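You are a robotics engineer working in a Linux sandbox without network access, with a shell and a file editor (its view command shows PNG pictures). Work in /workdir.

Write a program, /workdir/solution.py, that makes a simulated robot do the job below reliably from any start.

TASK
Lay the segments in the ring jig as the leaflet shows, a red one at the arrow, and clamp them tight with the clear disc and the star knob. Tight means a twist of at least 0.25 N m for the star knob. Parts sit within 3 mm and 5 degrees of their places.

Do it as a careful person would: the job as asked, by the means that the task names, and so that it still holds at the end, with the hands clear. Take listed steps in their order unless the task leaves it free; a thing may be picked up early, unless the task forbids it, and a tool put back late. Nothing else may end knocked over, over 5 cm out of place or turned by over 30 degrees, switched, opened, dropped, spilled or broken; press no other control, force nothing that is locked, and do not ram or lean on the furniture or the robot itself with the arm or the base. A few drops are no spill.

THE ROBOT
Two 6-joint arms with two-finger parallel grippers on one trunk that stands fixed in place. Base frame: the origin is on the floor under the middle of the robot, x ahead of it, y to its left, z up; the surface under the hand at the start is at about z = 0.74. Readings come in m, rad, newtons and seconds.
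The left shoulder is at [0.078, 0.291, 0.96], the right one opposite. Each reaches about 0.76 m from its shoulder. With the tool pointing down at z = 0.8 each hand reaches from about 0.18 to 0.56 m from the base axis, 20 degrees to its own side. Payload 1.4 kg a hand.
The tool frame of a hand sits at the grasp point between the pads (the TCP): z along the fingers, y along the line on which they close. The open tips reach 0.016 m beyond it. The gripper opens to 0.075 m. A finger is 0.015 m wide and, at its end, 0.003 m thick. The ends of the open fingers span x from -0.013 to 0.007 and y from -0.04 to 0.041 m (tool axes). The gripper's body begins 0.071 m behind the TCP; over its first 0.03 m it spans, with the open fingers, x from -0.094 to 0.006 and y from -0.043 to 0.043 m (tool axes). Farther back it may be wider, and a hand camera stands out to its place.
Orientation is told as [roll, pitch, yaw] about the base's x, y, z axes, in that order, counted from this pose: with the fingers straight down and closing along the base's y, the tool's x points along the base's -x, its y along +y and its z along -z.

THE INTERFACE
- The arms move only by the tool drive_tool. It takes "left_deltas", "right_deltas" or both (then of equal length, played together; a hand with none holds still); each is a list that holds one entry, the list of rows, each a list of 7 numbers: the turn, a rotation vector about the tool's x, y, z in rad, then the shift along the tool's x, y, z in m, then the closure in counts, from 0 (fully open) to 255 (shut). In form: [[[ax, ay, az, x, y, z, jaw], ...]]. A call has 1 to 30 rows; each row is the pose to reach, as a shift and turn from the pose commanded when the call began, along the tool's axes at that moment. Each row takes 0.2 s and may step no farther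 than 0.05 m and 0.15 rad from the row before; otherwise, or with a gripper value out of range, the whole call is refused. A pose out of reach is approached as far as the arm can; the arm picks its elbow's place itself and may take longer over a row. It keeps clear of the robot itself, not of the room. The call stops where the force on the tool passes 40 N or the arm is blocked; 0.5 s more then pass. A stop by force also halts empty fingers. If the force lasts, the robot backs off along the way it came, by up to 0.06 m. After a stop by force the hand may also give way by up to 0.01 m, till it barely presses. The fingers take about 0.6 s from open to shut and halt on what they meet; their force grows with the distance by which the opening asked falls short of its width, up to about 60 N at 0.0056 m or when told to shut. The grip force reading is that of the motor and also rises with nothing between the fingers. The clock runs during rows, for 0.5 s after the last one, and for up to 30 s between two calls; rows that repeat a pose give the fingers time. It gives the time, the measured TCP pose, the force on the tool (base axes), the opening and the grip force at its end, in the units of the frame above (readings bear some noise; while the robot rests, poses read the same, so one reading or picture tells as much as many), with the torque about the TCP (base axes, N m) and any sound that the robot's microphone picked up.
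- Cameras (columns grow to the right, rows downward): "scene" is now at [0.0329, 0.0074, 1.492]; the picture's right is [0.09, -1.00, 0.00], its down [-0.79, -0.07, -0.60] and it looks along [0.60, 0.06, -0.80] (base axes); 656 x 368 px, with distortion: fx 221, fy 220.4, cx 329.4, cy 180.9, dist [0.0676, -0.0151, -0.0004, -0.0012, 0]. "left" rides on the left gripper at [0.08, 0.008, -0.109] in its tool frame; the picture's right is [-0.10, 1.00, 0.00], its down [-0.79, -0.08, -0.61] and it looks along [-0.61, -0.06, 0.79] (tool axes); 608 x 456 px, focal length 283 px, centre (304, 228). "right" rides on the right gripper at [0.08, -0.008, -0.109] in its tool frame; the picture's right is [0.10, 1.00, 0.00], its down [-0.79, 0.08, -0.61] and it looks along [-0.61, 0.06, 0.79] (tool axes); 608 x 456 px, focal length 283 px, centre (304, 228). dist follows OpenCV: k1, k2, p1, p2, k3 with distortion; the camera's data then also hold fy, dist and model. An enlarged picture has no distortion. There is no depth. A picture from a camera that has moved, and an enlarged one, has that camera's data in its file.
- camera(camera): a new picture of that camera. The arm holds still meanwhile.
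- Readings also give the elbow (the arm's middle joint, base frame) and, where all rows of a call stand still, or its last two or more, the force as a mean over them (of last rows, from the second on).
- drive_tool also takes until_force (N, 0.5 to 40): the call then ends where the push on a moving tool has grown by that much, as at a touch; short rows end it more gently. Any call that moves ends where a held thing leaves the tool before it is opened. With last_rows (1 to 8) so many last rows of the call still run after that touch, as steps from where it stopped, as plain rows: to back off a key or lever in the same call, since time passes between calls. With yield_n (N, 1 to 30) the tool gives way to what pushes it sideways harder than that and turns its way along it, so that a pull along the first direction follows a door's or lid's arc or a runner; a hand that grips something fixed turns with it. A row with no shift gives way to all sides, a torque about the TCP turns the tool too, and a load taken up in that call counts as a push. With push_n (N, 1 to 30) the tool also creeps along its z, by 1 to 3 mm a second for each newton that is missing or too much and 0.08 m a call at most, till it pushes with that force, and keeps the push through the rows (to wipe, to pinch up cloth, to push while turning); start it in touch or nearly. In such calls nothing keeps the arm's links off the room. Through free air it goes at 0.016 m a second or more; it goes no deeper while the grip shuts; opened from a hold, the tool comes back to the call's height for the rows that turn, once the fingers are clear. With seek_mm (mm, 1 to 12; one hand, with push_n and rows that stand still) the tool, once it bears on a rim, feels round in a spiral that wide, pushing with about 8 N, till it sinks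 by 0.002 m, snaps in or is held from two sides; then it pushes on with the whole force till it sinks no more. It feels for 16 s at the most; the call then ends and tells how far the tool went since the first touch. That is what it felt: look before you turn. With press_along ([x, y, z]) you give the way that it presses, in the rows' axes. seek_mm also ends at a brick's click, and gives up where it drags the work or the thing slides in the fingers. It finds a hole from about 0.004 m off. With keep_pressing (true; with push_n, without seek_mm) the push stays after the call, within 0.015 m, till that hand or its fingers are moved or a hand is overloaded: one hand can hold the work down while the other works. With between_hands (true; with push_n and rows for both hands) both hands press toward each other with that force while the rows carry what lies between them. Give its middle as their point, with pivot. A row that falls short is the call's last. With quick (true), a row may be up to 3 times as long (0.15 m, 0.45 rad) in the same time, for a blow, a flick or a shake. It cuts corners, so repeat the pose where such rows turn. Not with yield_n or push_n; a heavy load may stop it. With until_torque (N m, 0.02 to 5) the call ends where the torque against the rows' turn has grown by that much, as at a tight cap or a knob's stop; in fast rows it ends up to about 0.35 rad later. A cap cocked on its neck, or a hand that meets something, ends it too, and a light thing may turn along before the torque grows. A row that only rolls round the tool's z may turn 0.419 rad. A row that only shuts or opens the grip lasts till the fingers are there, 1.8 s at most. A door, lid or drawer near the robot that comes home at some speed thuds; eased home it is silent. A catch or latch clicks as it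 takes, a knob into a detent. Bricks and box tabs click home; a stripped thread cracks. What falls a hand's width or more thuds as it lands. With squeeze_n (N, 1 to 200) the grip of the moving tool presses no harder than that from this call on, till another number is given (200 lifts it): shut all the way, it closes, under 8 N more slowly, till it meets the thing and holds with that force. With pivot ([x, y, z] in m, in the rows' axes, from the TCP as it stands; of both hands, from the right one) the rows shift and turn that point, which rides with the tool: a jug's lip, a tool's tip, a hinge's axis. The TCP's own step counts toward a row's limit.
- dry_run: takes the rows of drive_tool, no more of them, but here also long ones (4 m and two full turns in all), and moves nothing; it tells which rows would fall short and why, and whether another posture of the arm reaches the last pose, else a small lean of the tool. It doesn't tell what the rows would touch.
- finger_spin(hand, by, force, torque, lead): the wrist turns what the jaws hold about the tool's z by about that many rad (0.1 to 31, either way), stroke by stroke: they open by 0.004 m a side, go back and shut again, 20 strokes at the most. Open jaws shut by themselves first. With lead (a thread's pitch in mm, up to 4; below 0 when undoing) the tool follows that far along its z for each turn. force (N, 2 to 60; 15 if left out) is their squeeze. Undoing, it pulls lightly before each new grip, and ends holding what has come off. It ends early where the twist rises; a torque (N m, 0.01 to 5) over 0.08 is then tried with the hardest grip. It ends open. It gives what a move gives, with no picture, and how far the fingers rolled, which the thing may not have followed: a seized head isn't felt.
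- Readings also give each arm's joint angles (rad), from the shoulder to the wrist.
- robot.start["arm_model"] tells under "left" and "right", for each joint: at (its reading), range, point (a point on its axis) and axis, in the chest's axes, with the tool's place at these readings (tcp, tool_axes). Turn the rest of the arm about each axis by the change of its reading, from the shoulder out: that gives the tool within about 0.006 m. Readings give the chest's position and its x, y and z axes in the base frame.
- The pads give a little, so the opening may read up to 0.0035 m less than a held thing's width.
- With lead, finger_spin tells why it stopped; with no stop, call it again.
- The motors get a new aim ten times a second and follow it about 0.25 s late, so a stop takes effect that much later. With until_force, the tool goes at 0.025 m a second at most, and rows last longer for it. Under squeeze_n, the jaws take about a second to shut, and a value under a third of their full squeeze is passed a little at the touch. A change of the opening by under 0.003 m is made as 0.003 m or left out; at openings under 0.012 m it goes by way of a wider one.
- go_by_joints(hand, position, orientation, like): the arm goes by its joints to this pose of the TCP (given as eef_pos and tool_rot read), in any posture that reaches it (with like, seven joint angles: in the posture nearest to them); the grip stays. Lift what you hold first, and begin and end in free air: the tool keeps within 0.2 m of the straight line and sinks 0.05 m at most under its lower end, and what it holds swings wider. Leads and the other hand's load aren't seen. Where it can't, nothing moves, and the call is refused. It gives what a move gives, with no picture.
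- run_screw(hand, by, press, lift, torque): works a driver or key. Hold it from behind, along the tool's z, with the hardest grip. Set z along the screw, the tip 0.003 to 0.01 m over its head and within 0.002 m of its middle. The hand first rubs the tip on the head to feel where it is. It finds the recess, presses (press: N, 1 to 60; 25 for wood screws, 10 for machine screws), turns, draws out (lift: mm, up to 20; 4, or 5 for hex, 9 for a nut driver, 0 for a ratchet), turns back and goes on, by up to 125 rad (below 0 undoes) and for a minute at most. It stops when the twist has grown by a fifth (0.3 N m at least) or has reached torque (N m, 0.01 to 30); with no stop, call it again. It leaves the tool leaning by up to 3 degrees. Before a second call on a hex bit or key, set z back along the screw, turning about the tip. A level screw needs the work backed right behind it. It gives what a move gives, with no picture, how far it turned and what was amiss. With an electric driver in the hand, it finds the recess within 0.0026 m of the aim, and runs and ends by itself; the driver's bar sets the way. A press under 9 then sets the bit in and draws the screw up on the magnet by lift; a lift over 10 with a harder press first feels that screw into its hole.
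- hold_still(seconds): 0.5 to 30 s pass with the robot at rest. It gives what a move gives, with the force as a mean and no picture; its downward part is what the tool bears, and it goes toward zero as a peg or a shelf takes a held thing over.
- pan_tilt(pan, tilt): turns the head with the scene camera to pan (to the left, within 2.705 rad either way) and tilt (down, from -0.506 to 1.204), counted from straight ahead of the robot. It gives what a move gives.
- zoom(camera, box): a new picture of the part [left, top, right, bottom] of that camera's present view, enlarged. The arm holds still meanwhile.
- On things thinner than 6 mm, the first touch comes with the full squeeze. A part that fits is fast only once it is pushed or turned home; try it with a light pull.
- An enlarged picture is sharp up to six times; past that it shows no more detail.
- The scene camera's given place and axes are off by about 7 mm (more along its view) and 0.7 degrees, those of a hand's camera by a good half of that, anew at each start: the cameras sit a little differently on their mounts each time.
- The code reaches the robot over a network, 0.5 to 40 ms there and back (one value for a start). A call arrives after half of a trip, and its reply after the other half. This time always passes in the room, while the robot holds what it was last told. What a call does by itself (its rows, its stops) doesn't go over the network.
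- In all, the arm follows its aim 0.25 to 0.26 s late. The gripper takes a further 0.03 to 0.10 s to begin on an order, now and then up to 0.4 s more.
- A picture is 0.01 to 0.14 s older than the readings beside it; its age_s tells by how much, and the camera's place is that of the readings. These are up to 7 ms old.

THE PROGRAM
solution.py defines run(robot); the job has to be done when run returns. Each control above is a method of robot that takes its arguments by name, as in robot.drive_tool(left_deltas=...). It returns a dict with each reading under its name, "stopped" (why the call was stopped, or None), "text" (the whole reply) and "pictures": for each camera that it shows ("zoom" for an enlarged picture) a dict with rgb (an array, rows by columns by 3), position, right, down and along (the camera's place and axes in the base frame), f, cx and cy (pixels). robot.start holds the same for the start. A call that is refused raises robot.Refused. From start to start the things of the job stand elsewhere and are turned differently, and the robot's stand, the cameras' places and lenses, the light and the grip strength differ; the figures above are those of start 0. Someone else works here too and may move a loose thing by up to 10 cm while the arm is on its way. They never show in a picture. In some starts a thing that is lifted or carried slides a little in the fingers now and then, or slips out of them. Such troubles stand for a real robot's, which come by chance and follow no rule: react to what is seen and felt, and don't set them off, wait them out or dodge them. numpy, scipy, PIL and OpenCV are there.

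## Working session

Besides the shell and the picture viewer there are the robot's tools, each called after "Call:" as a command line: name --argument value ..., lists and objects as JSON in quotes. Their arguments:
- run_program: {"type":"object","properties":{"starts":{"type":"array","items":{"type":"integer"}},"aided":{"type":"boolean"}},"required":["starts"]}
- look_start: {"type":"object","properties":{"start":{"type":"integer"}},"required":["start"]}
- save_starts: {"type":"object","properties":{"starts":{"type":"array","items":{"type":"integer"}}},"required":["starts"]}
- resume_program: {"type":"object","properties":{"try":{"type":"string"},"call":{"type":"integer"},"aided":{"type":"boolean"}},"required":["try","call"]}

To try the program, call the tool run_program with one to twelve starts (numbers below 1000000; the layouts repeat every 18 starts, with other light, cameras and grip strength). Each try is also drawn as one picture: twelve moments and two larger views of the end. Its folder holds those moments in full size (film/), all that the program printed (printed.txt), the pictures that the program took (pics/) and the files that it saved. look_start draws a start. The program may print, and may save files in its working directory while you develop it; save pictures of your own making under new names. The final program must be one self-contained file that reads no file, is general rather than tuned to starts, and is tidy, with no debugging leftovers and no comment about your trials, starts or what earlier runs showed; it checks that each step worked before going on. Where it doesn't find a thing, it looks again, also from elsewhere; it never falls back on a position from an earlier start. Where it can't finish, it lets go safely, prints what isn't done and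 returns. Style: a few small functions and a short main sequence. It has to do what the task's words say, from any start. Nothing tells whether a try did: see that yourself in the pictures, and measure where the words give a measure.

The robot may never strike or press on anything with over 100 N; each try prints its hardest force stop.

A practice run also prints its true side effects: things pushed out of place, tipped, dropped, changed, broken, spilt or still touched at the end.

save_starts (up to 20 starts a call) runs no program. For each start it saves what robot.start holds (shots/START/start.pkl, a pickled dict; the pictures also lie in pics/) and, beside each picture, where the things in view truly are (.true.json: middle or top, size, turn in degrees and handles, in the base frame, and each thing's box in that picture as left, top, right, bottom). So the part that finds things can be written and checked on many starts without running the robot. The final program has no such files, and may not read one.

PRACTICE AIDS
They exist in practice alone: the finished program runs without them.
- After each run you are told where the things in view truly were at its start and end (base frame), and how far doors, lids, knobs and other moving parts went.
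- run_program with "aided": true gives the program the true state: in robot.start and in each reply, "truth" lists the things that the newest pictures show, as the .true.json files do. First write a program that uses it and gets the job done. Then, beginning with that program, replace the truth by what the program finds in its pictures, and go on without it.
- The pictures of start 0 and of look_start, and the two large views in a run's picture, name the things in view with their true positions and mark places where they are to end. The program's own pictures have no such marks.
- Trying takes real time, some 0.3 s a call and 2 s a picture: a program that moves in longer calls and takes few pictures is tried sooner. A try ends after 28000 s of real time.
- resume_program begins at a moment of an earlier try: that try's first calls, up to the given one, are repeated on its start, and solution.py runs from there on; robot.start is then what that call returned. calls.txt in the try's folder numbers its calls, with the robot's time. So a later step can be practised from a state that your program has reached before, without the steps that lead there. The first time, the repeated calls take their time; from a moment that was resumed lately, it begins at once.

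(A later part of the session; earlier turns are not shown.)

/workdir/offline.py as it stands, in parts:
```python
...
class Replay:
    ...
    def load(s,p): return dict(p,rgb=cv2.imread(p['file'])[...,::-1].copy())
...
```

Call:
run_program --starts '[130,131,132,133,134,135,136,137,138,139,145,146]' --aided false

```text
start 130: the program ran to its end; ended at 1328 s after 946 calls; force stops 0; side effects: none; picture: runs/054_start130/film.png
truly, at the start (base frame, m): ring jig middle [0.48, -0.24, 0.775], turned -90.0 degrees; red wood segment middle [0.489, -0.006, 0.768], turned -92.0 degrees; pale wood segment middle [0.399, 0.134, 0.768], turned -115.0 degrees; dark wood segment middle [0.55, 0.063, 0.768], turned -86.0 degrees; pale wood segment middle [0.37, -0.093, 0.755], turned -79.0 degrees; red wood segment middle [0.418, 0.053, 0.768], turned -89.0 degrees; pale wood segment middle [0.555, -0.001, 0.768], turned -92.0 degrees; dark wood segment middle [0.483, 0.148, 0.768], turned -108.0 degrees; pale wood segment middle [0.494, -0.069, 0.768], turned -86.0 degrees; red wood segment middle [0.546, -0.076, 0.768], turned -143.0 degrees; pale wood segment middle [0.486, 0.084, 0.768], turned -143.0 degrees; dark wood segment middle [0.437, -0.02, 0.768], turned -159.0 degrees; pale wood segment middle [0.576, 0.195, 0.754], turned 150.0 degrees; press disc middle [0.501, -0.567, 0.769], turned -83.0 degrees; star knob middle [0.405, -0.454, 0.769], turned 172.0 degrees; segment board middle [0.487, 0.026, 0.749], turned -86.0 degrees
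truly, at the end (base frame, m): ring jig middle [0.48, -0.24, 0.775], turned -90.0 degrees; red wood segment middle [0.512, -0.185, 0.766], turned -30.0 degrees; pale wood segment middle [0.425, -0.272, 0.766], turned 120.0 degrees; dark wood segment middle [0.543, -0.24, 0.766], turned -90.0 degrees; pale wood segment middle [0.48, -0.177, 0.766], turned 0.0 degrees; red wood segment middle [0.511, -0.295, 0.766], turned -150.0 degrees; pale wood segment middle [0.426, -0.209, 0.766], turned 60.0 degrees; dark wood segment middle [0.449, -0.185, 0.766], turned 30.0 degrees; pale wood segment middle [0.48, -0.303, 0.766], turned 180.0 degrees; red wood segment middle [0.416, -0.24, 0.766], turned 90.0 degrees; pale wood segment middle [0.535, -0.272, 0.766], turned -120.0 degrees; dark wood segment middle [0.448, -0.295, 0.766], turned 150.0 degrees; pale wood segment middle [0.535, -0.209, 0.766], turned 120.0 degrees; press disc middle [0.48, -0.24, 0.787], turned 126.0 degrees; star knob middle [0.48, -0.24, 0.809], turned -170.0 degrees
Done: the ring is laid and clamped.

start 131: the program ran to its end; ended at 1328 s after 955 calls; force stops 0; side effects: none; picture: runs/054_start131/film.png
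truly, at the start (base frame, m): ring jig middle [0.48, -0.14, 0.775], turned -90.0 degrees; red wood segment middle [0.482, 0.105, 0.768], turned 111.0 degrees; pale wood segment middle [0.442, 0.238, 0.768], turned -92.0 degrees; dark wood segment middle [0.566, 0.16, 0.768], turned -96.0 degrees; pale wood segment middle [0.35, -0.021, 0.75], turned 96.0 degrees; red wood segment middle [0.434, 0.175, 0.768], turned -99.0 degrees; pale wood segment middle [0.551, 0.102, 0.768], turned -20.0 degrees; dark wood segment middle [0.507, 0.231, 0.768], turned -92.0 degrees; pale wood segment middle [0.505, 0.024, 0.768], turned 83.0 degrees; red wood segment middle [0.578, 0.023, 0.768], turned 102.0 degrees; pale wood segment middle [0.515, 0.169, 0.768], turned 17.0 degrees; dark wood segment middle [0.402, 0.123, 0.768], turned 146.0 degrees; pale wood segment middle [0.561, 0.312, 0.75], turned -89.0 degrees; press disc middle [0.484, -0.496, 0.769], turned -110.0 degrees; star knob middle [0.476, -0.337, 0.769], turned -92.0 degrees; segment board middle [0.496, 0.135, 0.749], turned -96.0 degrees
truly, at the end (base frame, m): ring jig middle [0.48, -0.14, 0.775], turned -90.0 degrees; red wood segment middle [0.417, -0.14, 0.766], turned 90.0 degrees; pale wood segment middle [0.481, -0.203, 0.766], turned -180.0 degrees; dark wood segment middle [0.544, -0.14, 0.766], turned -90.0 degrees; pale wood segment middle [0.426, -0.109, 0.766], turned 60.0 degrees; red wood segment middle [0.511, -0.085, 0.766], turned -30.0 degrees; pale wood segment middle [0.48, -0.077, 0.766], turned 0.0 degrees; dark wood segment middle [0.449, -0.085, 0.766], turned 30.0 degrees; pale wood segment middle [0.425, -0.171, 0.766], turned 120.0 degrees; red wood segment middle [0.512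, -0.195, 0.766], turned -150.0 degrees; pale wood segment middle [0.535, -0.109, 0.766], turned -60.0 degrees; dark wood segment middle [0.449, -0.195, 0.766], turned 150.0 degrees; pale wood segment middle [0.535, -0.171, 0.766], turned 60.0 degrees; press disc middle [0.48, -0.139, 0.787], turned 100.0 degrees; star knob middle [0.48, -0.14, 0.809], turned 53.0 degrees; segment board middle [0.496, 0.135, 0.749], turned -96.0 degrees
Done: the ring is laid and clamped.

start 132: the program ran to its end; ended at 1470 s after 1027 calls; force stops 0; side effects: none; picture: runs/054_start132/film.png
truly, at the start (base frame, m): ring jig middle [0.464, -0.203, 0.775], turned 88.0 degrees; red wood segment middle [0.497, 0.035, 0.768], turned -99.0 degrees; pale wood segment middle [0.414, 0.182, 0.768], turned 27.0 degrees; dark wood segment middle [0.629, 0.107, 0.754], turned 88.0 degrees; pale wood segment middle [0.348, -0.048, 0.75], turned -8.0 degrees; red wood segment middle [0.376, 0.148, 0.755], turned 63.0 degrees; pale wood segment middle [0.591, 0.03, 0.768], turned -173.0 degrees; dark wood segment middle [0.503, 0.163, 0.768], turned -89.0 degrees; pale wood segment middle [0.494, -0.029, 0.768], turned -93.0 degrees; red wood segment middle [0.56, -0.032, 0.768], turned -86.0 degrees; pale wood segment middle [0.5, 0.099, 0.768], turned -96.0 degrees; dark wood segment middle [0.418, 0.044, 0.768], turned -18.0 degrees; pale wood segment middle [0.563, 0.233, 0.754], turned 162.0 degrees; press disc middle [0.52, -0.504, 0.769], turned -166.0 degrees; star knob middle [0.408, -0.351, 0.769], turned -5.0 degrees; segment board middle [0.498, 0.067, 0.749], turned -93.0 degrees
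truly, at the end (base frame, m): ring jig middle [0.464, -0.203, 0.775], turned 88.0 degrees; red wood segment middle [0.527, -0.205, 0.766], turned -92.0 degrees; pale wood segment middle [0.466, -0.14, 0.766], turned -1.0 degrees; dark wood segment middle [0.495, -0.259, 0.766], turned 28.0 degrees; pale wood segment middle [0.41, -0.17, 0.766], turned 58.0 degrees; red wood segment middle [0.431, -0.258, 0.766], turned -32.0 degrees; pale wood segment middle [0.408, -0.233, 0.766], turned 118.0 degrees; dark wood segment middle [0.401, -0.201, 0.766], turned 89.0 degrees; pale wood segment middle [0.518, -0.236, 0.766], turned -122.0 degrees; red wood segment middle [0.434, -0.147, 0.766], turned 29.0 degrees; pale wood segment middle [0.52, -0.173, 0.766], turned -61.0 degrees; dark wood segment middle [0.498, -0.149, 0.766], turned -32.0 degrees; pale wood segment middle [0.463, -0.267, 0.766], turned -2.0 degrees; press disc middle [0.464, -0.204, 0.787], turned 72.0 degrees; star knob middle [0.464, -0.203, 0.809], turned -43.0 degrees
Trying again: the part is not where it was
Done: the ring is laid and clamped.

start 133: the program ran to its end; ended at 851 s after 561 calls; force stops 0; side effects: none; picture: runs/054_start133/film.png
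truly, at the start (base frame, m): ring jig middle [0.48, -0.09, 0.775], turned -90.0 degrees; red wood segment middle [0.49, 0.138, 0.768], turned -96.0 degrees; pale wood segment middle [0.424, 0.266, 0.768], turned -86.0 degrees; dark wood segment middle [0.556, 0.202, 0.768], turned -90.0 degrees; pale wood segment middle [0.424, 0.074, 0.768], turned -83.0 degrees; red wood segment middle [0.424, 0.202, 0.768], turned -93.0 degrees; pale wood segment middle [0.556, 0.138, 0.768], turned -96.0 degrees; dark wood segment middle [0.49, 0.266, 0.768], turned -86.0 degrees; pale wood segment middle [0.49, 0.074, 0.768], turned -90.0 degrees; red wood segment middle [0.57, 0.06, 0.768], turned 83.0 degrees; pale wood segment middle [0.49, 0.202, 0.768], turned -93.0 degrees; dark wood segment middle [0.424, 0.138, 0.768], turned -96.0 degrees; pale wood segment middle [0.556, 0.266, 0.768], turned -86.0 degrees; press disc middle [0.432, -0.445, 0.769], turned -122.0 degrees; star knob middle [0.401, -0.292, 0.769], turned -117.0 degrees; segment board middle [0.49, 0.17, 0.749], turned -90.0 degrees
truly, at the end (base frame, m): ring jig middle [0.48, -0.09, 0.775], turned -90.0 degrees; red wood segment middle [0.511, -0.035, 0.766], turned -30.0 degrees; pale wood segment middle [0.48, -0.027, 0.766], turned 0.0 degrees; dark wood segment middle [0.542, -0.091, 0.766], turned -90.0 degrees; pale wood segment middle [0.424, 0.074, 0.768], turned -83.0 degrees; red wood segment middle [0.416, -0.09, 0.766], turned 90.0 degrees; pale wood segment middle [0.325, 0.001, 0.79], turned 157.0 degrees; dark wood segment middle [0.448, -0.036, 0.766], turned 30.0 degrees; pale wood segment middle [0.328, 0.004, 0.75], turned -29.0 degrees; red wood segment middle [0.511,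 -0.145, 0.766], turned -150.0 degrees; pale wood segment middle [0.426, -0.059, 0.766], turned 60.0 degrees; dark wood segment middle [0.448, -0.145, 0.766], turned 150.0 degrees; pale wood segment middle [0.328, 0.004, 0.77], turned -126.0 degrees; press disc middle [0.432, -0.445, 0.769], turned -122.0 degrees; star knob middle [0.401, -0.292, 0.769], turned -117.0 degrees; segment board middle [0.49, 0.17, 0.749], turned -90.0 degrees
Trying again: the part is not where it was
Trying again: the fingers did not close on the part
Trying again: the part is not where it was
Trying again: the part is not where it was
Trying again: the part is not where it was
Trying again: the part is not where it was
Trying again: the part is not where it was
Trying again: the part is not where it was
Trying again: the part is not where it was
Not done: 4 segments, the disc and the knob are not in place.

start 134: the program ran to its end; ended at 1393 s after 1003 calls; force stops 0; side effects: none; picture: runs/054_start134/film.png
truly, at the start (base frame, m): ring jig middle [0.48, -0.14, 0.775], turned -90.0 degrees; red wood segment middle [0.49, 0.088, 0.768], turned -96.0 degrees; pale wood segment middle [0.434, 0.303, 0.75], turned -4.0 degrees; dark wood segment middle [0.556, 0.152, 0.768], turned -90.0 degrees; pale wood segment middle [0.424, 0.024, 0.768], turned -83.0 degrees; red wood segment middle [0.401, 0.167, 0.768], turned -25.0 degrees; pale wood segment middle [0.587, 0.081, 0.768], turned 97.0 degrees; dark wood segment middle [0.49, 0.216, 0.768], turned -86.0 degrees; pale wood segment middle [0.49, 0.024, 0.768], turned -90.0 degrees; red wood segment middle [0.626, 0.024, 0.75], turned -98.0 degrees; pale wood segment middle [0.49, 0.152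, 0.768], turned -93.0 degrees; dark wood segment middle [0.361, 0.085, 0.755], turned -99.0 degrees; pale wood segment middle [0.556, 0.216, 0.768], turned -86.0 degrees; press disc middle [0.486, -0.503, 0.769], turned -100.0 degrees; star knob middle [0.45, -0.332, 0.769], turned 66.0 degrees; segment board middle [0.49, 0.12, 0.749], turned -90.0 degrees
truly, at the end (base frame, m): ring jig middle [0.48, -0.14, 0.775], turned -90.0 degrees; red wood segment middle [0.511, -0.086, 0.766], turned -30.0 degrees; pale wood segment middle [0.48, -0.204, 0.766], turned 0.0 degrees; dark wood segment middle [0.448, -0.194, 0.766], turned 150.0 degrees; pale wood segment middle [0.425, -0.172, 0.766], turned 120.0 degrees; red wood segment middle [0.417, -0.14, 0.766], turned 90.0 degrees; pale wood segment middle [0.535, -0.108, 0.766], turned -60.0 degrees; dark wood segment middle [0.448, -0.086, 0.766], turned 30.0 degrees; pale wood segment middle [0.535, -0.172, 0.766], turned -120.0 degrees; red wood segment middle [0.511, -0.195, 0.766], turned 30.0 degrees; pale wood segment middle [0.479, -0.077, 0.766], turned 0.0 degrees; dark wood segment middle [0.543, -0.14, 0.766], turned -90.0 degrees; pale wood segment middle [0.425, -0.109, 0.766], turned 60.0 degrees; press disc middle [0.48, -0.141, 0.787], turned 110.0 degrees; star knob middle [0.48, -0.14, 0.809], turned 29.0 degrees; segment board middle [0.49, 0.12, 0.749], turned -90.0 degrees
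Trying again: the fingers did not close on the part
Trying again: the right arm stopped: the part slipped out of its fingers
Trying again: the right arm stopped: the part slipped out of its fingers
Trying again: the right arm stopped: the part slipped out of its fingers
Trying again: the right arm stopped: stopped in row 1 (right hand): the held thing left the tool; the commanded pose is now the measured one
Done: the ring is laid and clamped.

start 135: the program ran to its end; ended at 1336 s after 926 calls; force stops 0; side effects: none; picture: runs/054_start135/film.png
truly, at the start (base frame, m): ring jig middle [0.48, -0.09, 0.775], turned -90.0 degrees; red wood segment middle [0.49, 0.138, 0.768], turned -96.0 degrees; pale wood segment middle [0.424, 0.299, 0.768], turned -128.0 degrees; dark wood segment middle [0.556, 0.202, 0.768], turned -90.0 degrees; pale wood segment middle [0.347, 0.091, 0.75], turned 141.0 degrees; red wood segment middle [0.424, 0.202, 0.768], turned -93.0 degrees; pale wood segment middle [0.556, 0.138, 0.768], turned -96.0 degrees; dark wood segment middle [0.489, 0.289, 0.768], turned -154.0 degrees; pale wood segment middle [0.49, 0.074, 0.768], turned -90.0 degrees; red wood segment middle [0.556, 0.074, 0.768], turned -83.0 degrees; pale wood segment middle [0.49, 0.202, 0.768], turned -93.0 degrees; dark wood segment middle [0.424, 0.138, 0.768], turned -96.0 degrees; pale wood segment middle [0.571, 0.324, 0.754], turned 152.0 degrees; press disc middle [0.485, -0.398, 0.769], turned -90.0 degrees; star knob middle [0.392, -0.241, 0.769], turned -147.0 degrees; segment board middle [0.49, 0.17, 0.749], turned -90.0 degrees
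truly, at the end (base frame, m): ring jig middle [0.48, -0.09, 0.775], turned -90.0 degrees; red wood segment middle [0.512, -0.035, 0.766], turned -30.0 degrees; pale wood segment middle [0.481, -0.154, 0.766], turned 180.0 degrees; dark wood segment middle [0.448, -0.036, 0.766], turned 30.0 degrees; pale wood segment middle [0.425, -0.122, 0.766], turned 120.0 degrees; red wood segment middle [0.417, -0.09, 0.766], turned 90.0 degrees; pale wood segment middle [0.534, -0.058, 0.766], turned -60.0 degrees; dark wood segment middle [0.448, -0.145, 0.766], turned 150.0 degrees; pale wood segment middle [0.48, -0.027, 0.766], turned -1.0 degrees; red wood segment middle [0.511, -0.145, 0.766], turned -150.0 degrees; pale wood segment middle [0.425, -0.059, 0.766], turned 60.0 degrees; dark wood segment middle [0.543, -0.09, 0.766], turned -90.0 degrees; pale wood segment middle [0.535, -0.122, 0.766], turned 60.0 degrees; press disc middle [0.48, -0.09, 0.787], turned 133.0 degrees; star knob middle [0.48, -0.09, 0.809], turned -62.0 degrees; segment board middle [0.49, 0.17, 0.749], turned -90.0 degrees
Trying again: the part is not where it was
Done: the ring is laid and clamped.

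start 136: the program ran to its end; ended at 1258 s after 905 calls; force stops 0; side effects: none; picture: runs/054_start136/film.png
truly, at the start (base frame, m): ring jig middle [0.48, -0.09, 0.775], turned -90.0 degrees; red wood segment middle [0.49, 0.138, 0.768], turned -96.0 degrees; pale wood segment middle [0.424, 0.266, 0.768], turned -86.0 degrees; dark wood segment middle [0.556, 0.202, 0.768], turned -90.0 degrees; pale wood segment middle [0.424, 0.074, 0.768], turned -83.0 degrees; red wood segment middle [0.424, 0.202, 0.768], turned -93.0 degrees; pale wood segment middle [0.556, 0.138, 0.768], turned -96.0 degrees; dark wood segment middle [0.489, 0.284, 0.768], turned 143.0 degrees; pale wood segment middle [0.5, 0.079, 0.768], turned 155.0 degrees; red wood segment middle [0.615, 0.037, 0.755], turned -124.0 degrees; pale wood segment middle [0.49, 0.202, 0.768], turned -93.0 degrees; dark wood segment middle [0.352, 0.147, 0.755], turned 56.0 degrees; pale wood segment middle [0.581, 0.293, 0.768], turned 28.0 degrees; press disc middle [0.447, -0.42, 0.769], turned -135.0 degrees; star knob middle [0.447, -0.263, 0.769], turned -90.0 degrees; segment board middle [0.49, 0.17, 0.749], turned -90.0 degrees
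truly, at the end (base frame, m): ring jig middle [0.48, -0.09, 0.775], turned -90.0 degrees; red wood segment middle [0.511, -0.035, 0.766], turned -30.0 degrees; pale wood segment middle [0.425, -0.059, 0.766], turned 60.0 degrees; dark wood segment middle [0.448, -0.145, 0.766], turned 150.0 degrees; pale wood segment middle [0.48, -0.154, 0.766], turned 180.0 degrees; red wood segment middle [0.417, -0.09, 0.766], turned 90.0 degrees; pale wood segment middle [0.535, -0.059, 0.766], turned -60.0 degrees; dark wood segment middle [0.449, -0.036, 0.766], turned 30.0 degrees; pale wood segment middle [0.425, -0.122, 0.766], turned 120.0 degrees; red wood segment middle [0.511, -0.145, 0.766], turned 31.0 degrees; pale wood segment middle [0.535, -0.122, 0.766], turned -120.0 degrees; dark wood segment middle [0.543, -0.09, 0.766], turned 90.0 degrees; pale wood segment middle [0.479, -0.027, 0.766], turned 0.0 degrees; press disc middle [0.481, -0.09, 0.787], turned 96.0 degrees; star knob middle [0.48, -0.09, 0.809], turned -99.0 degrees; segment board middle [0.49, 0.17, 0.749], turned -90.0 degrees
Done: the ring is laid and clamped.

start 137: the program ran to its end; ended at 1360 s after 958 calls; force stops 0; side effects: none; picture: runs/054_start137/film.png
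truly, at the start (base frame, m): ring jig middle [0.48, -0.04, 0.775], turned -90.0 degrees; red wood segment middle [0.498, 0.195, 0.768], turned -98.0 degrees; pale wood segment middle [0.423, 0.341, 0.768], turned -165.0 degrees; dark wood segment middle [0.566, 0.256, 0.768], turned -92.0 degrees; pale wood segment middle [0.363, 0.103, 0.75], turned 6.0 degrees; red wood segment middle [0.434, 0.261, 0.768], turned -95.0 degrees; pale wood segment middle [0.583, 0.196, 0.768], turned -86.0 degrees; dark wood segment middle [0.505, 0.385, 0.755], turned 5.0 degrees; pale wood segment middle [0.495, 0.131, 0.768], turned -92.0 degrees; red wood segment middle [0.547, 0.103, 0.768], turned -14.0 degrees; pale wood segment middle [0.514, 0.251, 0.768], turned 167.0 degrees; dark wood segment middle [0.432, 0.197, 0.768], turned -98.0 degrees; pale wood segment middle [0.569, 0.32, 0.768], turned -88.0 degrees; press disc middle [0.498, -0.336, 0.769], turned -85.0 degrees; star knob middle [0.421, -0.189, 0.769], turned -112.0 degrees; segment board middle [0.499, 0.227, 0.749], turned -92.0 degrees
truly, at the end (base frame, m): ring jig middle [0.48, -0.04, 0.775], turned -90.0 degrees; red wood segment middle [0.512, -0.095, 0.766], turned -150.0 degrees; pale wood segment middle [0.425, -0.009, 0.766], turned 60.0 degrees; dark wood segment middle [0.449, -0.095, 0.766], turned 150.0 degrees; pale wood segment middle [0.48, 0.023, 0.766], turned 0.0 degrees; red wood segment middle [0.417, -0.041, 0.766], turned 90.0 degrees; pale wood segment middle [0.534, -0.072, 0.766], turned -120.0 degrees; dark wood segment middle [0.543, -0.04, 0.766], turned 91.0 degrees; pale wood segment middle [0.535, -0.009, 0.766], turned -60.0 degrees; red wood segment middle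 [0.512, 0.014, 0.766], turned -30.0 degrees; pale wood segment middle [0.425, -0.072, 0.766], turned 120.0 degrees; dark wood segment middle [0.448, 0.014, 0.766], turned 30.0 degrees; pale wood segment middle [0.48, -0.104, 0.766], turned 180.0 degrees; press disc middle [0.48, -0.041, 0.787], turned -35.0 degrees; star knob middle [0.48, -0.04, 0.809], turned -117.0 degrees; segment board middle [0.499, 0.227, 0.749], turned -92.0 degrees
Done: the ring is laid and clamped.

start 138: the program ran to its end; ended at 1385 s after 993 calls; force stops 0; side effects: none; picture: runs/054_start138/film.png
truly, at the start (base frame, m): ring jig middle [0.512, -0.231, 0.775], turned 0.0 degrees; red wood segment middle [0.505, 0.025, 0.768], turned -100.0 degrees; pale wood segment middle [0.504, 0.215, 0.754], turned 137.0 degrees; dark wood segment middle [0.633, 0.056, 0.754], turned 66.0 degrees; pale wood segment middle [0.348, -0.056, 0.75], turned -141.0 degrees; red wood segment middle [0.361, 0.108, 0.75], turned -156.0 degrees; pale wood segment middle [0.6, 0.013, 0.768], turned -164.0 degrees; dark wood segment middle [0.54, 0.154, 0.768], turned -68.0 degrees; pale wood segment middle [0.49, -0.052, 0.768], turned -29.0 degrees; red wood segment middle [0.593, -0.063, 0.768], turned -53.0 degrees; pale wood segment middle [0.545, 0.091, 0.768], turned 161.0 degrees; dark wood segment middle [0.439, 0.03, 0.768], turned -100.0 degrees; pale wood segment middle [0.607, 0.15, 0.768], turned -33.0 degrees; press disc middle [0.48, -0.556, 0.769], turned -20.0 degrees; star knob middle [0.455, -0.42, 0.769], turned -89.0 degrees; segment board middle [0.508, 0.057, 0.749], turned -94.0 degrees
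truly, at the end (base frame, m): ring jig middle [0.512, -0.231, 0.775], turned 0.0 degrees; red wood segment middle [0.512, -0.294, 0.766], turned 180.0 degrees; pale wood segment middle [0.575, -0.231, 0.766], turned 90.0 degrees; dark wood segment middle [0.567, -0.262, 0.766], turned 60.0 degrees; pale wood segment middle [0.48, -0.286, 0.766], turned 150.0 degrees; red wood segment middle [0.457, -0.199, 0.766], turned -120.0 degrees; pale wood segment middle [0.543, -0.176, 0.766], turned -30.0 degrees; dark wood segment middle [0.512, -0.168, 0.766], turned 0.0 degrees; pale wood segment middle [0.48, -0.176, 0.766], turned 30.0 degrees; red wood segment middle [0.566, -0.2, 0.766], turned -60.0 degrees; pale wood segment middle [0.448, -0.231, 0.766], turned 90.0 degrees; dark wood segment middle [0.457, -0.262, 0.766], turned 120.0 degrees; pale wood segment middle [0.543, -0.285, 0.766], turned -150.0 degrees; press disc middle [0.512, -0.231, 0.787], turned 180.0 degrees; star knob middle [0.512, -0.231, 0.809], turned -88.0 degrees
Done: the ring is laid and clamped.

start 139: the program ran to its end; ended at 1492 s after 1053 calls; force stops 0; side effects: none; picture: runs/054_start139/film.png
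truly, at the start (base frame, m): ring jig middle [0.48, -0.19, 0.775], turned -90.0 degrees; red wood segment middle [0.507, 0.036, 0.768], turned 121.0 degrees; pale wood segment middle [0.427, 0.166, 0.768], turned -86.0 degrees; dark wood segment middle [0.559, 0.102, 0.768], turned -90.0 degrees; pale wood segment middle [0.368, -0.007, 0.75], turned 130.0 degrees; red wood segment middle [0.407, 0.107, 0.768], turned 112.0 degrees; pale wood segment middle [0.587, 0.032, 0.768], turned 42.0 degrees; dark wood segment middle [0.503, 0.174, 0.768], turned 117.0 degrees; pale wood segment middle [0.492, -0.026, 0.768], turned -90.0 degrees; red wood segment middle [0.582, -0.047, 0.768], turned -72.0 degrees; pale wood segment middle [0.493, 0.102, 0.768], turned -93.0 degrees; dark wood segment middle [0.437, 0.047, 0.768], turned 75.0 degrees; pale wood segment middle [0.589, 0.173, 0.768], turned 92.0 degrees; press disc middle [0.535, -0.521, 0.769], turned -94.0 degrees; star knob middle [0.462, -0.384, 0.769], turned 36.0 degrees; segment board middle [0.493, 0.07, 0.749], turned -90.0 degrees
truly, at the end (base frame, m): ring jig middle [0.48, -0.19, 0.775], turned -90.0 degrees; red wood segment middle [0.512, -0.135, 0.766], turned -30.0 degrees; pale wood segment middle [0.48, -0.127, 0.766], turned 0.0 degrees; dark wood segment middle [0.543, -0.19, 0.766], turned -91.0 degrees; pale wood segment middle [0.425, -0.158, 0.766], turned 60.0 degrees; red wood segment middle [0.417, -0.19, 0.766], turned 90.0 degrees; pale wood segment middle [0.535, -0.221, 0.766], turned -120.0 degrees; dark wood segment middle [0.448, -0.245, 0.766], turned 150.0 degrees; pale wood segment middle [0.48, -0.253, 0.766], turned 180.0 degrees; red wood segment middle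 [0.511, -0.245, 0.766], turned -150.0 degrees; pale wood segment middle [0.535, -0.158, 0.766], turned -60.0 degrees; dark wood segment middle [0.449, -0.135, 0.766], turned 30.0 degrees; pale wood segment middle [0.425, -0.222, 0.766], turned 120.0 degrees; press disc middle [0.481, -0.19, 0.787], turned 146.0 degrees; star knob middle [0.48, -0.19, 0.809], turned -149.0 degrees
Trying again: the part is not where it was
Done: the ring is laid and clamped.

start 145: the program ran to its end; ended at 1264 s after 935 calls; force stops 0; side effects: none; picture: runs/054_start145/film.png
truly, at the start (base frame, m): ring jig middle [0.48, -0.24, 0.775], turned -90.0 degrees; red wood segment middle [0.49, -0.012, 0.768], turned -96.0 degrees; pale wood segment middle [0.363, 0.1, 0.755], turned 106.0 degrees; dark wood segment middle [0.617, 0.038, 0.754], turned 83.0 degrees; pale wood segment middle [0.366, -0.054, 0.75], turned -8.0 degrees; red wood segment middle [0.424, 0.052, 0.768], turned -93.0 degrees; pale wood segment middle [0.583, -0.019, 0.768], turned 18.0 degrees; dark wood segment middle [0.471, 0.173, 0.754], turned -158.0 degrees; pale wood segment middle [0.511, -0.074, 0.768], turned -1.0 degrees; red wood segment middle [0.582, -0.079, 0.768], turned -170.0 degrees; pale wood segment middle [0.49, 0.052, 0.768], turned -93.0 degrees; dark wood segment middle [0.424, -0.012, 0.768], turned -96.0 degrees; pale wood segment middle [0.576, 0.16, 0.763], turned 45.0 degrees; press disc middle [0.456, -0.584, 0.769], turned -132.0 degrees; star knob middle [0.487, -0.432, 0.769], turned -180.0 degrees; segment board middle [0.49, 0.02, 0.749], turned -90.0 degrees
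truly, at the end (base frame, m): ring jig middle [0.48, -0.24, 0.775], turned -90.0 degrees; red wood segment middle [0.417, -0.24, 0.766], turned 90.0 degrees; pale wood segment middle [0.426, -0.272, 0.766], turned 120.0 degrees; dark wood segment middle [0.449, -0.185, 0.766], turned -150.0 degrees; pale wood segment middle [0.425, -0.209, 0.766], turned 60.0 degrees; red wood segment middle [0.511, -0.295, 0.766], turned -150.0 degrees; pale wood segment middle [0.535, -0.209, 0.766], turned -61.0 degrees; dark wood segment middle [0.543, -0.24, 0.766], turned -90.0 degrees; pale wood segment middle [0.48, -0.177, 0.766], turned 0.0 degrees; red wood segment middle [0.511, -0.185, 0.766], turned -30.0 degrees; pale wood segment middle [0.535, -0.271, 0.766], turned -120.0 degrees; dark wood segment middle [0.449, -0.295, 0.766], turned 150.0 degrees; pale wood segment middle [0.481, -0.304, 0.766], turned 180.0 degrees; press disc middle [0.48, -0.24, 0.787], turned 100.0 degrees; star knob middle [0.48, -0.24, 0.809], turned 172.0 degrees
Done: the ring is laid and clamped.

start 146: the program ran to its end; ended at 1420 s after 1007 calls; force stops 0; side effects: none; picture: runs/054_start146/film.png
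truly, at the start (base frame, m): ring jig middle [0.48, -0.14, 0.775], turned -90.0 degrees; red wood segment middle [0.497, 0.105, 0.768], turned 80.0 degrees; pale wood segment middle [0.393, 0.261, 0.763], turned -49.0 degrees; dark wood segment middle [0.565, 0.17, 0.768], turned -125.0 degrees; pale wood segment middle [0.334, -0.015, 0.75], turned 156.0 degrees; red wood segment middle [0.422, 0.155, 0.768], turned -90.0 degrees; pale wood segment middle [0.557, 0.099, 0.768], turned -93.0 degrees; dark wood segment middle [0.494, 0.327, 0.75], turned -20.0 degrees; pale wood segment middle [0.471, 0.045, 0.768], turned -34.0 degrees; red wood segment middle [0.56, 0.035, 0.768], turned -80.0 degrees; pale wood segment middle [0.473, 0.165, 0.768], turned -111.0 degrees; dark wood segment middle [0.346, 0.075, 0.75], turned 90.0 degrees; pale wood segment middle [0.549, 0.251, 0.768], turned 119.0 degrees; press disc middle [0.532, -0.472, 0.769], turned 91.0 degrees; star knob middle [0.45, -0.325, 0.769], turned -91.0 degrees; segment board middle [0.489, 0.127, 0.749], turned -87.0 degrees
truly, at the end (base frame, m): ring jig middle [0.48, -0.14, 0.775], turned -90.0 degrees; red wood segment middle [0.417, -0.14, 0.766], turned 90.0 degrees; pale wood segment middle [0.48, -0.078, 0.766], turned 0.0 degrees; dark wood segment middle [0.448, -0.086, 0.766], turned 30.0 degrees; pale wood segment middle [0.481, -0.204, 0.766], turned 180.0 degrees; red wood segment middle [0.512, -0.086, 0.766], turned -30.0 degrees; pale wood segment middle [0.535, -0.109, 0.766], turned -60.0 degrees; dark wood segment middle [0.543, -0.141, 0.766], turned 90.0 degrees; pale wood segment middle [0.425, -0.172, 0.766], turned 120.0 degrees; red wood segment middle [0.511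, -0.195, 0.766], turned -150.0 degrees; pale wood segment middle [0.425, -0.108, 0.766], turned -120.0 degrees; dark wood segment middle [0.448, -0.195, 0.766], turned -30.0 degrees; pale wood segment middle [0.534, -0.172, 0.766], turned -120.0 degrees; press disc middle [0.479, -0.14, 0.787], turned -30.0 degrees; star knob middle [0.48, -0.14, 0.809], turned -170.0 degrees; segment board middle [0.489, 0.127, 0.749], turned -87.0 degrees
Trying again: the left arm stopped: the part slipped out of its fingers
Trying again: the left arm stopped: the part slipped out of its fingers
Done: the ring is laid and clamped.
```

```bash
cd /workdir; cat o_old.txt o_new.txt | cut -c1-200; cat > t83.py <<'E'
import glob, json, sys
for f in sorted(glob.glob(f'runs/{sys.argv[1]}/pics/*.json')):
    if 'true' in f: continue
    p=json.load(open(f)); n=f.split('/')[-1][:-5]
    if int(n.split('_')[0])>=int(sys.argv[2]): print(n.replace('_zoom',''), 'S' if p['position'][2]>1.3 else 'H', int(p['f']), end=' | ')
E
python3 t83.py 054_start133 380
```

```text
 1 027_start37 | 0.3: n14 moves 19 max 6.0 mean 1.9  | 0.45: n14 moves 19 max 6.0 mean 1.9  | 0.6: n14 moves 19 max 6.0 mean 2.0 
12 027_start48 | 0.3: n14 moves 40 max 43.6 mean 16.8  | 0.45: n14 moves 40 max 44.5 mean 17.0  | 0.6: n14 moves 40 max 43.8 mean 17.0 
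 1 027_start37 | 0.3: n14 moves 19 max 6.0 mean 1.9  | 0.45: n14 moves 19 max 6.0 mean 1.9  | 0.6: n14 moves 19 max 6.0 mean 2.0 
12 027_start48 | 0.3: n14 moves 40 max 43.8 mean 17.0  | 0.45: n14 moves 40 max 44.7 mean 17.1  | 0.6: n14 moves 40 max 44.8 mean 16.9 
383 H 414 | 387 H 413 | 393 H 414 | 397 H 414 | 400 H 413 | 406 S 469 | 407 S 1497 | 411 H 632 | 417 H 413 | 422 H 414 | 426 H 413 | 429 H 413 | 432 H 413 | 438 S 469 | 439 S 1497 | 443 H 558 | 450 H 413 | 459 S 469 | 460 S 1497 | 461 S 1213 | 465 H 616 | 472 H 418 | 481 S 469 | 482 S 1497 | 483 S 1213 | 487 H 491 | 493 H 414 | 503 S 469 | 504 S 1497 | 505 S 1213 | 509_left H 282 | 511 H 588 | 519 H 580 | 523 H 596 | 527 S 469 | 528 S 1497 | 529 S 1213 | 533 H 573 | 544 S 469 | 545 S 1497 | 546 S 1214 | 550 H 537 | 554 S 469 | 555 S 1497 | 556 S 1224 | 560 H 538 | 564 S 469 | 565 S 1497 | 566 S 1213 | 571 H 517 | 575 S 469 | 576 S 1497 | 577 S 1224 | 581 H 620 | 585 S 469 | 586 S 1497 | 587 S 1224 | 591 H 540 | 596 S 469 | 597 S 1497 | 598 S 1214 | 602 H 602 | 606 S 469 | 607 S 1497 | 608 S 1213 | 612 H 565 | 
```

View /workdir/runs/054_start133/film.png

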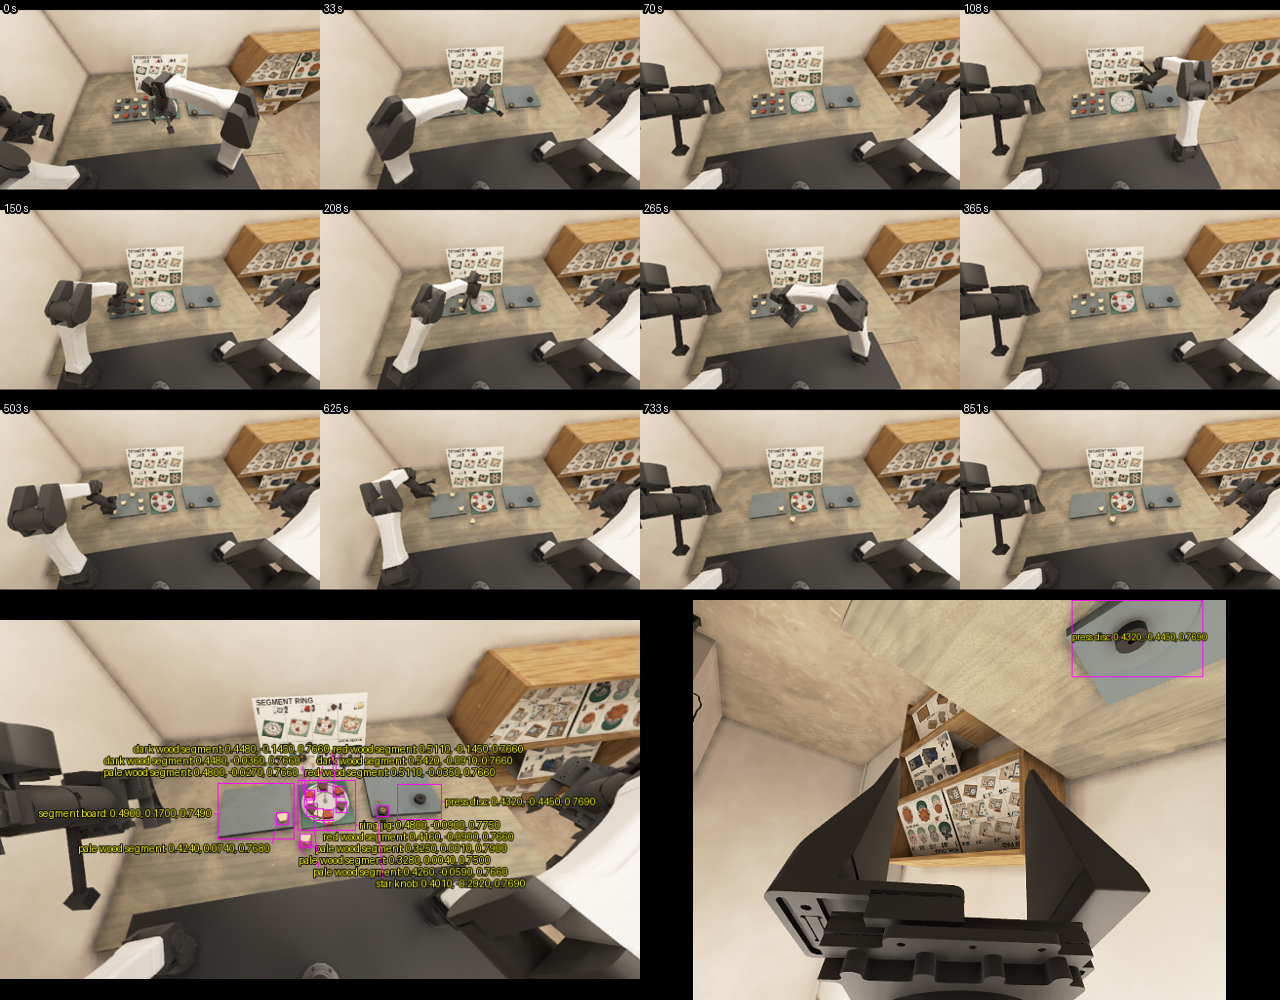

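```bash
cd /workdir; ls; wc -l src/*.py solution.py; cmp solution.py final_054.py && echo same
```

```text
armdata.pkl
armfits.pkl
armfits2.pkl
cal9.pkl
cal_006_start7.pkl
caldata.pkl
cock0.pkl
cock1.pkl
dev_tail.txt
devlog.txt
e1.py
e2.py
ed.py
exp_base.txt
exp_collect.txt
exp_knob.txt
exp_play.txt
exp_scene.txt
exp_settle.txt
exp_touch.txt
final.sh
final_034.py
final_047.py
final_048.py
final_054.py
final_cur.py
fric_probe.py
jig_g.pkl
jigfit.py
kin0.py
knobs.pkl
laid.pkl
lg.sh
lib.py
lib0.py
lib_047.py
mk.sh
mklib.sh
mont.py
o1.txt
o2.txt
o_new.txt
o_old.txt
offline.py
pics
probe.py
r48.pkl
runs
shots
solution.py
src
src_019
src_023
src_025
src_026
src_033
src_034
src_034pre
src_046
src_047
src_054
start0
state.py
summ.py
t1.py
t10.py
t11.py
t12.py
t13.py
t14.py
t15.py
t16.py
t17.py
t18.py
t19.py
t2.py
t20.py
t21.py
t22.py
t23.py
t24.py
t25.py
t26.py
t27.py
t28.py
t29.py
t3.py
t30.py
t31.py
t32.py
t33.py
t34.py
t35.py
t36.py
t37.py
t38.py
t39.py
t4.py
t40.py
t41.py
t42.py
t43.py
t44.py
t45.py
t46.py
t47.py
t48.py
t49.py
t5.py
t50.py
t51.py
t52.py
t53.py
t54.py
t55.py
t56.py
t57.py
t58.py
t59.py
t6.py
t60.py
t61.py
t62.py
t63.py
t64.py
t65.py
t66.py
t67.py
t68.py
t69.py
t7.py
t70.py
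t71.py
t72.py
t73.py
t74.py
t75.py
t76.py
t77.py
t78.py
t79.py
t8.py
t80.py
t81.py
t82.py
t83.py
t9.py
v
   123 src/a_geom.py
   121 src/b_shapes.py
   133 src/c_view.py
   186 src/d_arm.py
   329 src/f_table.py
    56 src/g_cal.py
   182 src/h_plan.py
   233 src/i_act.py
    65 src/j_main.py
  1403 solution.py
  2831 total
same
```

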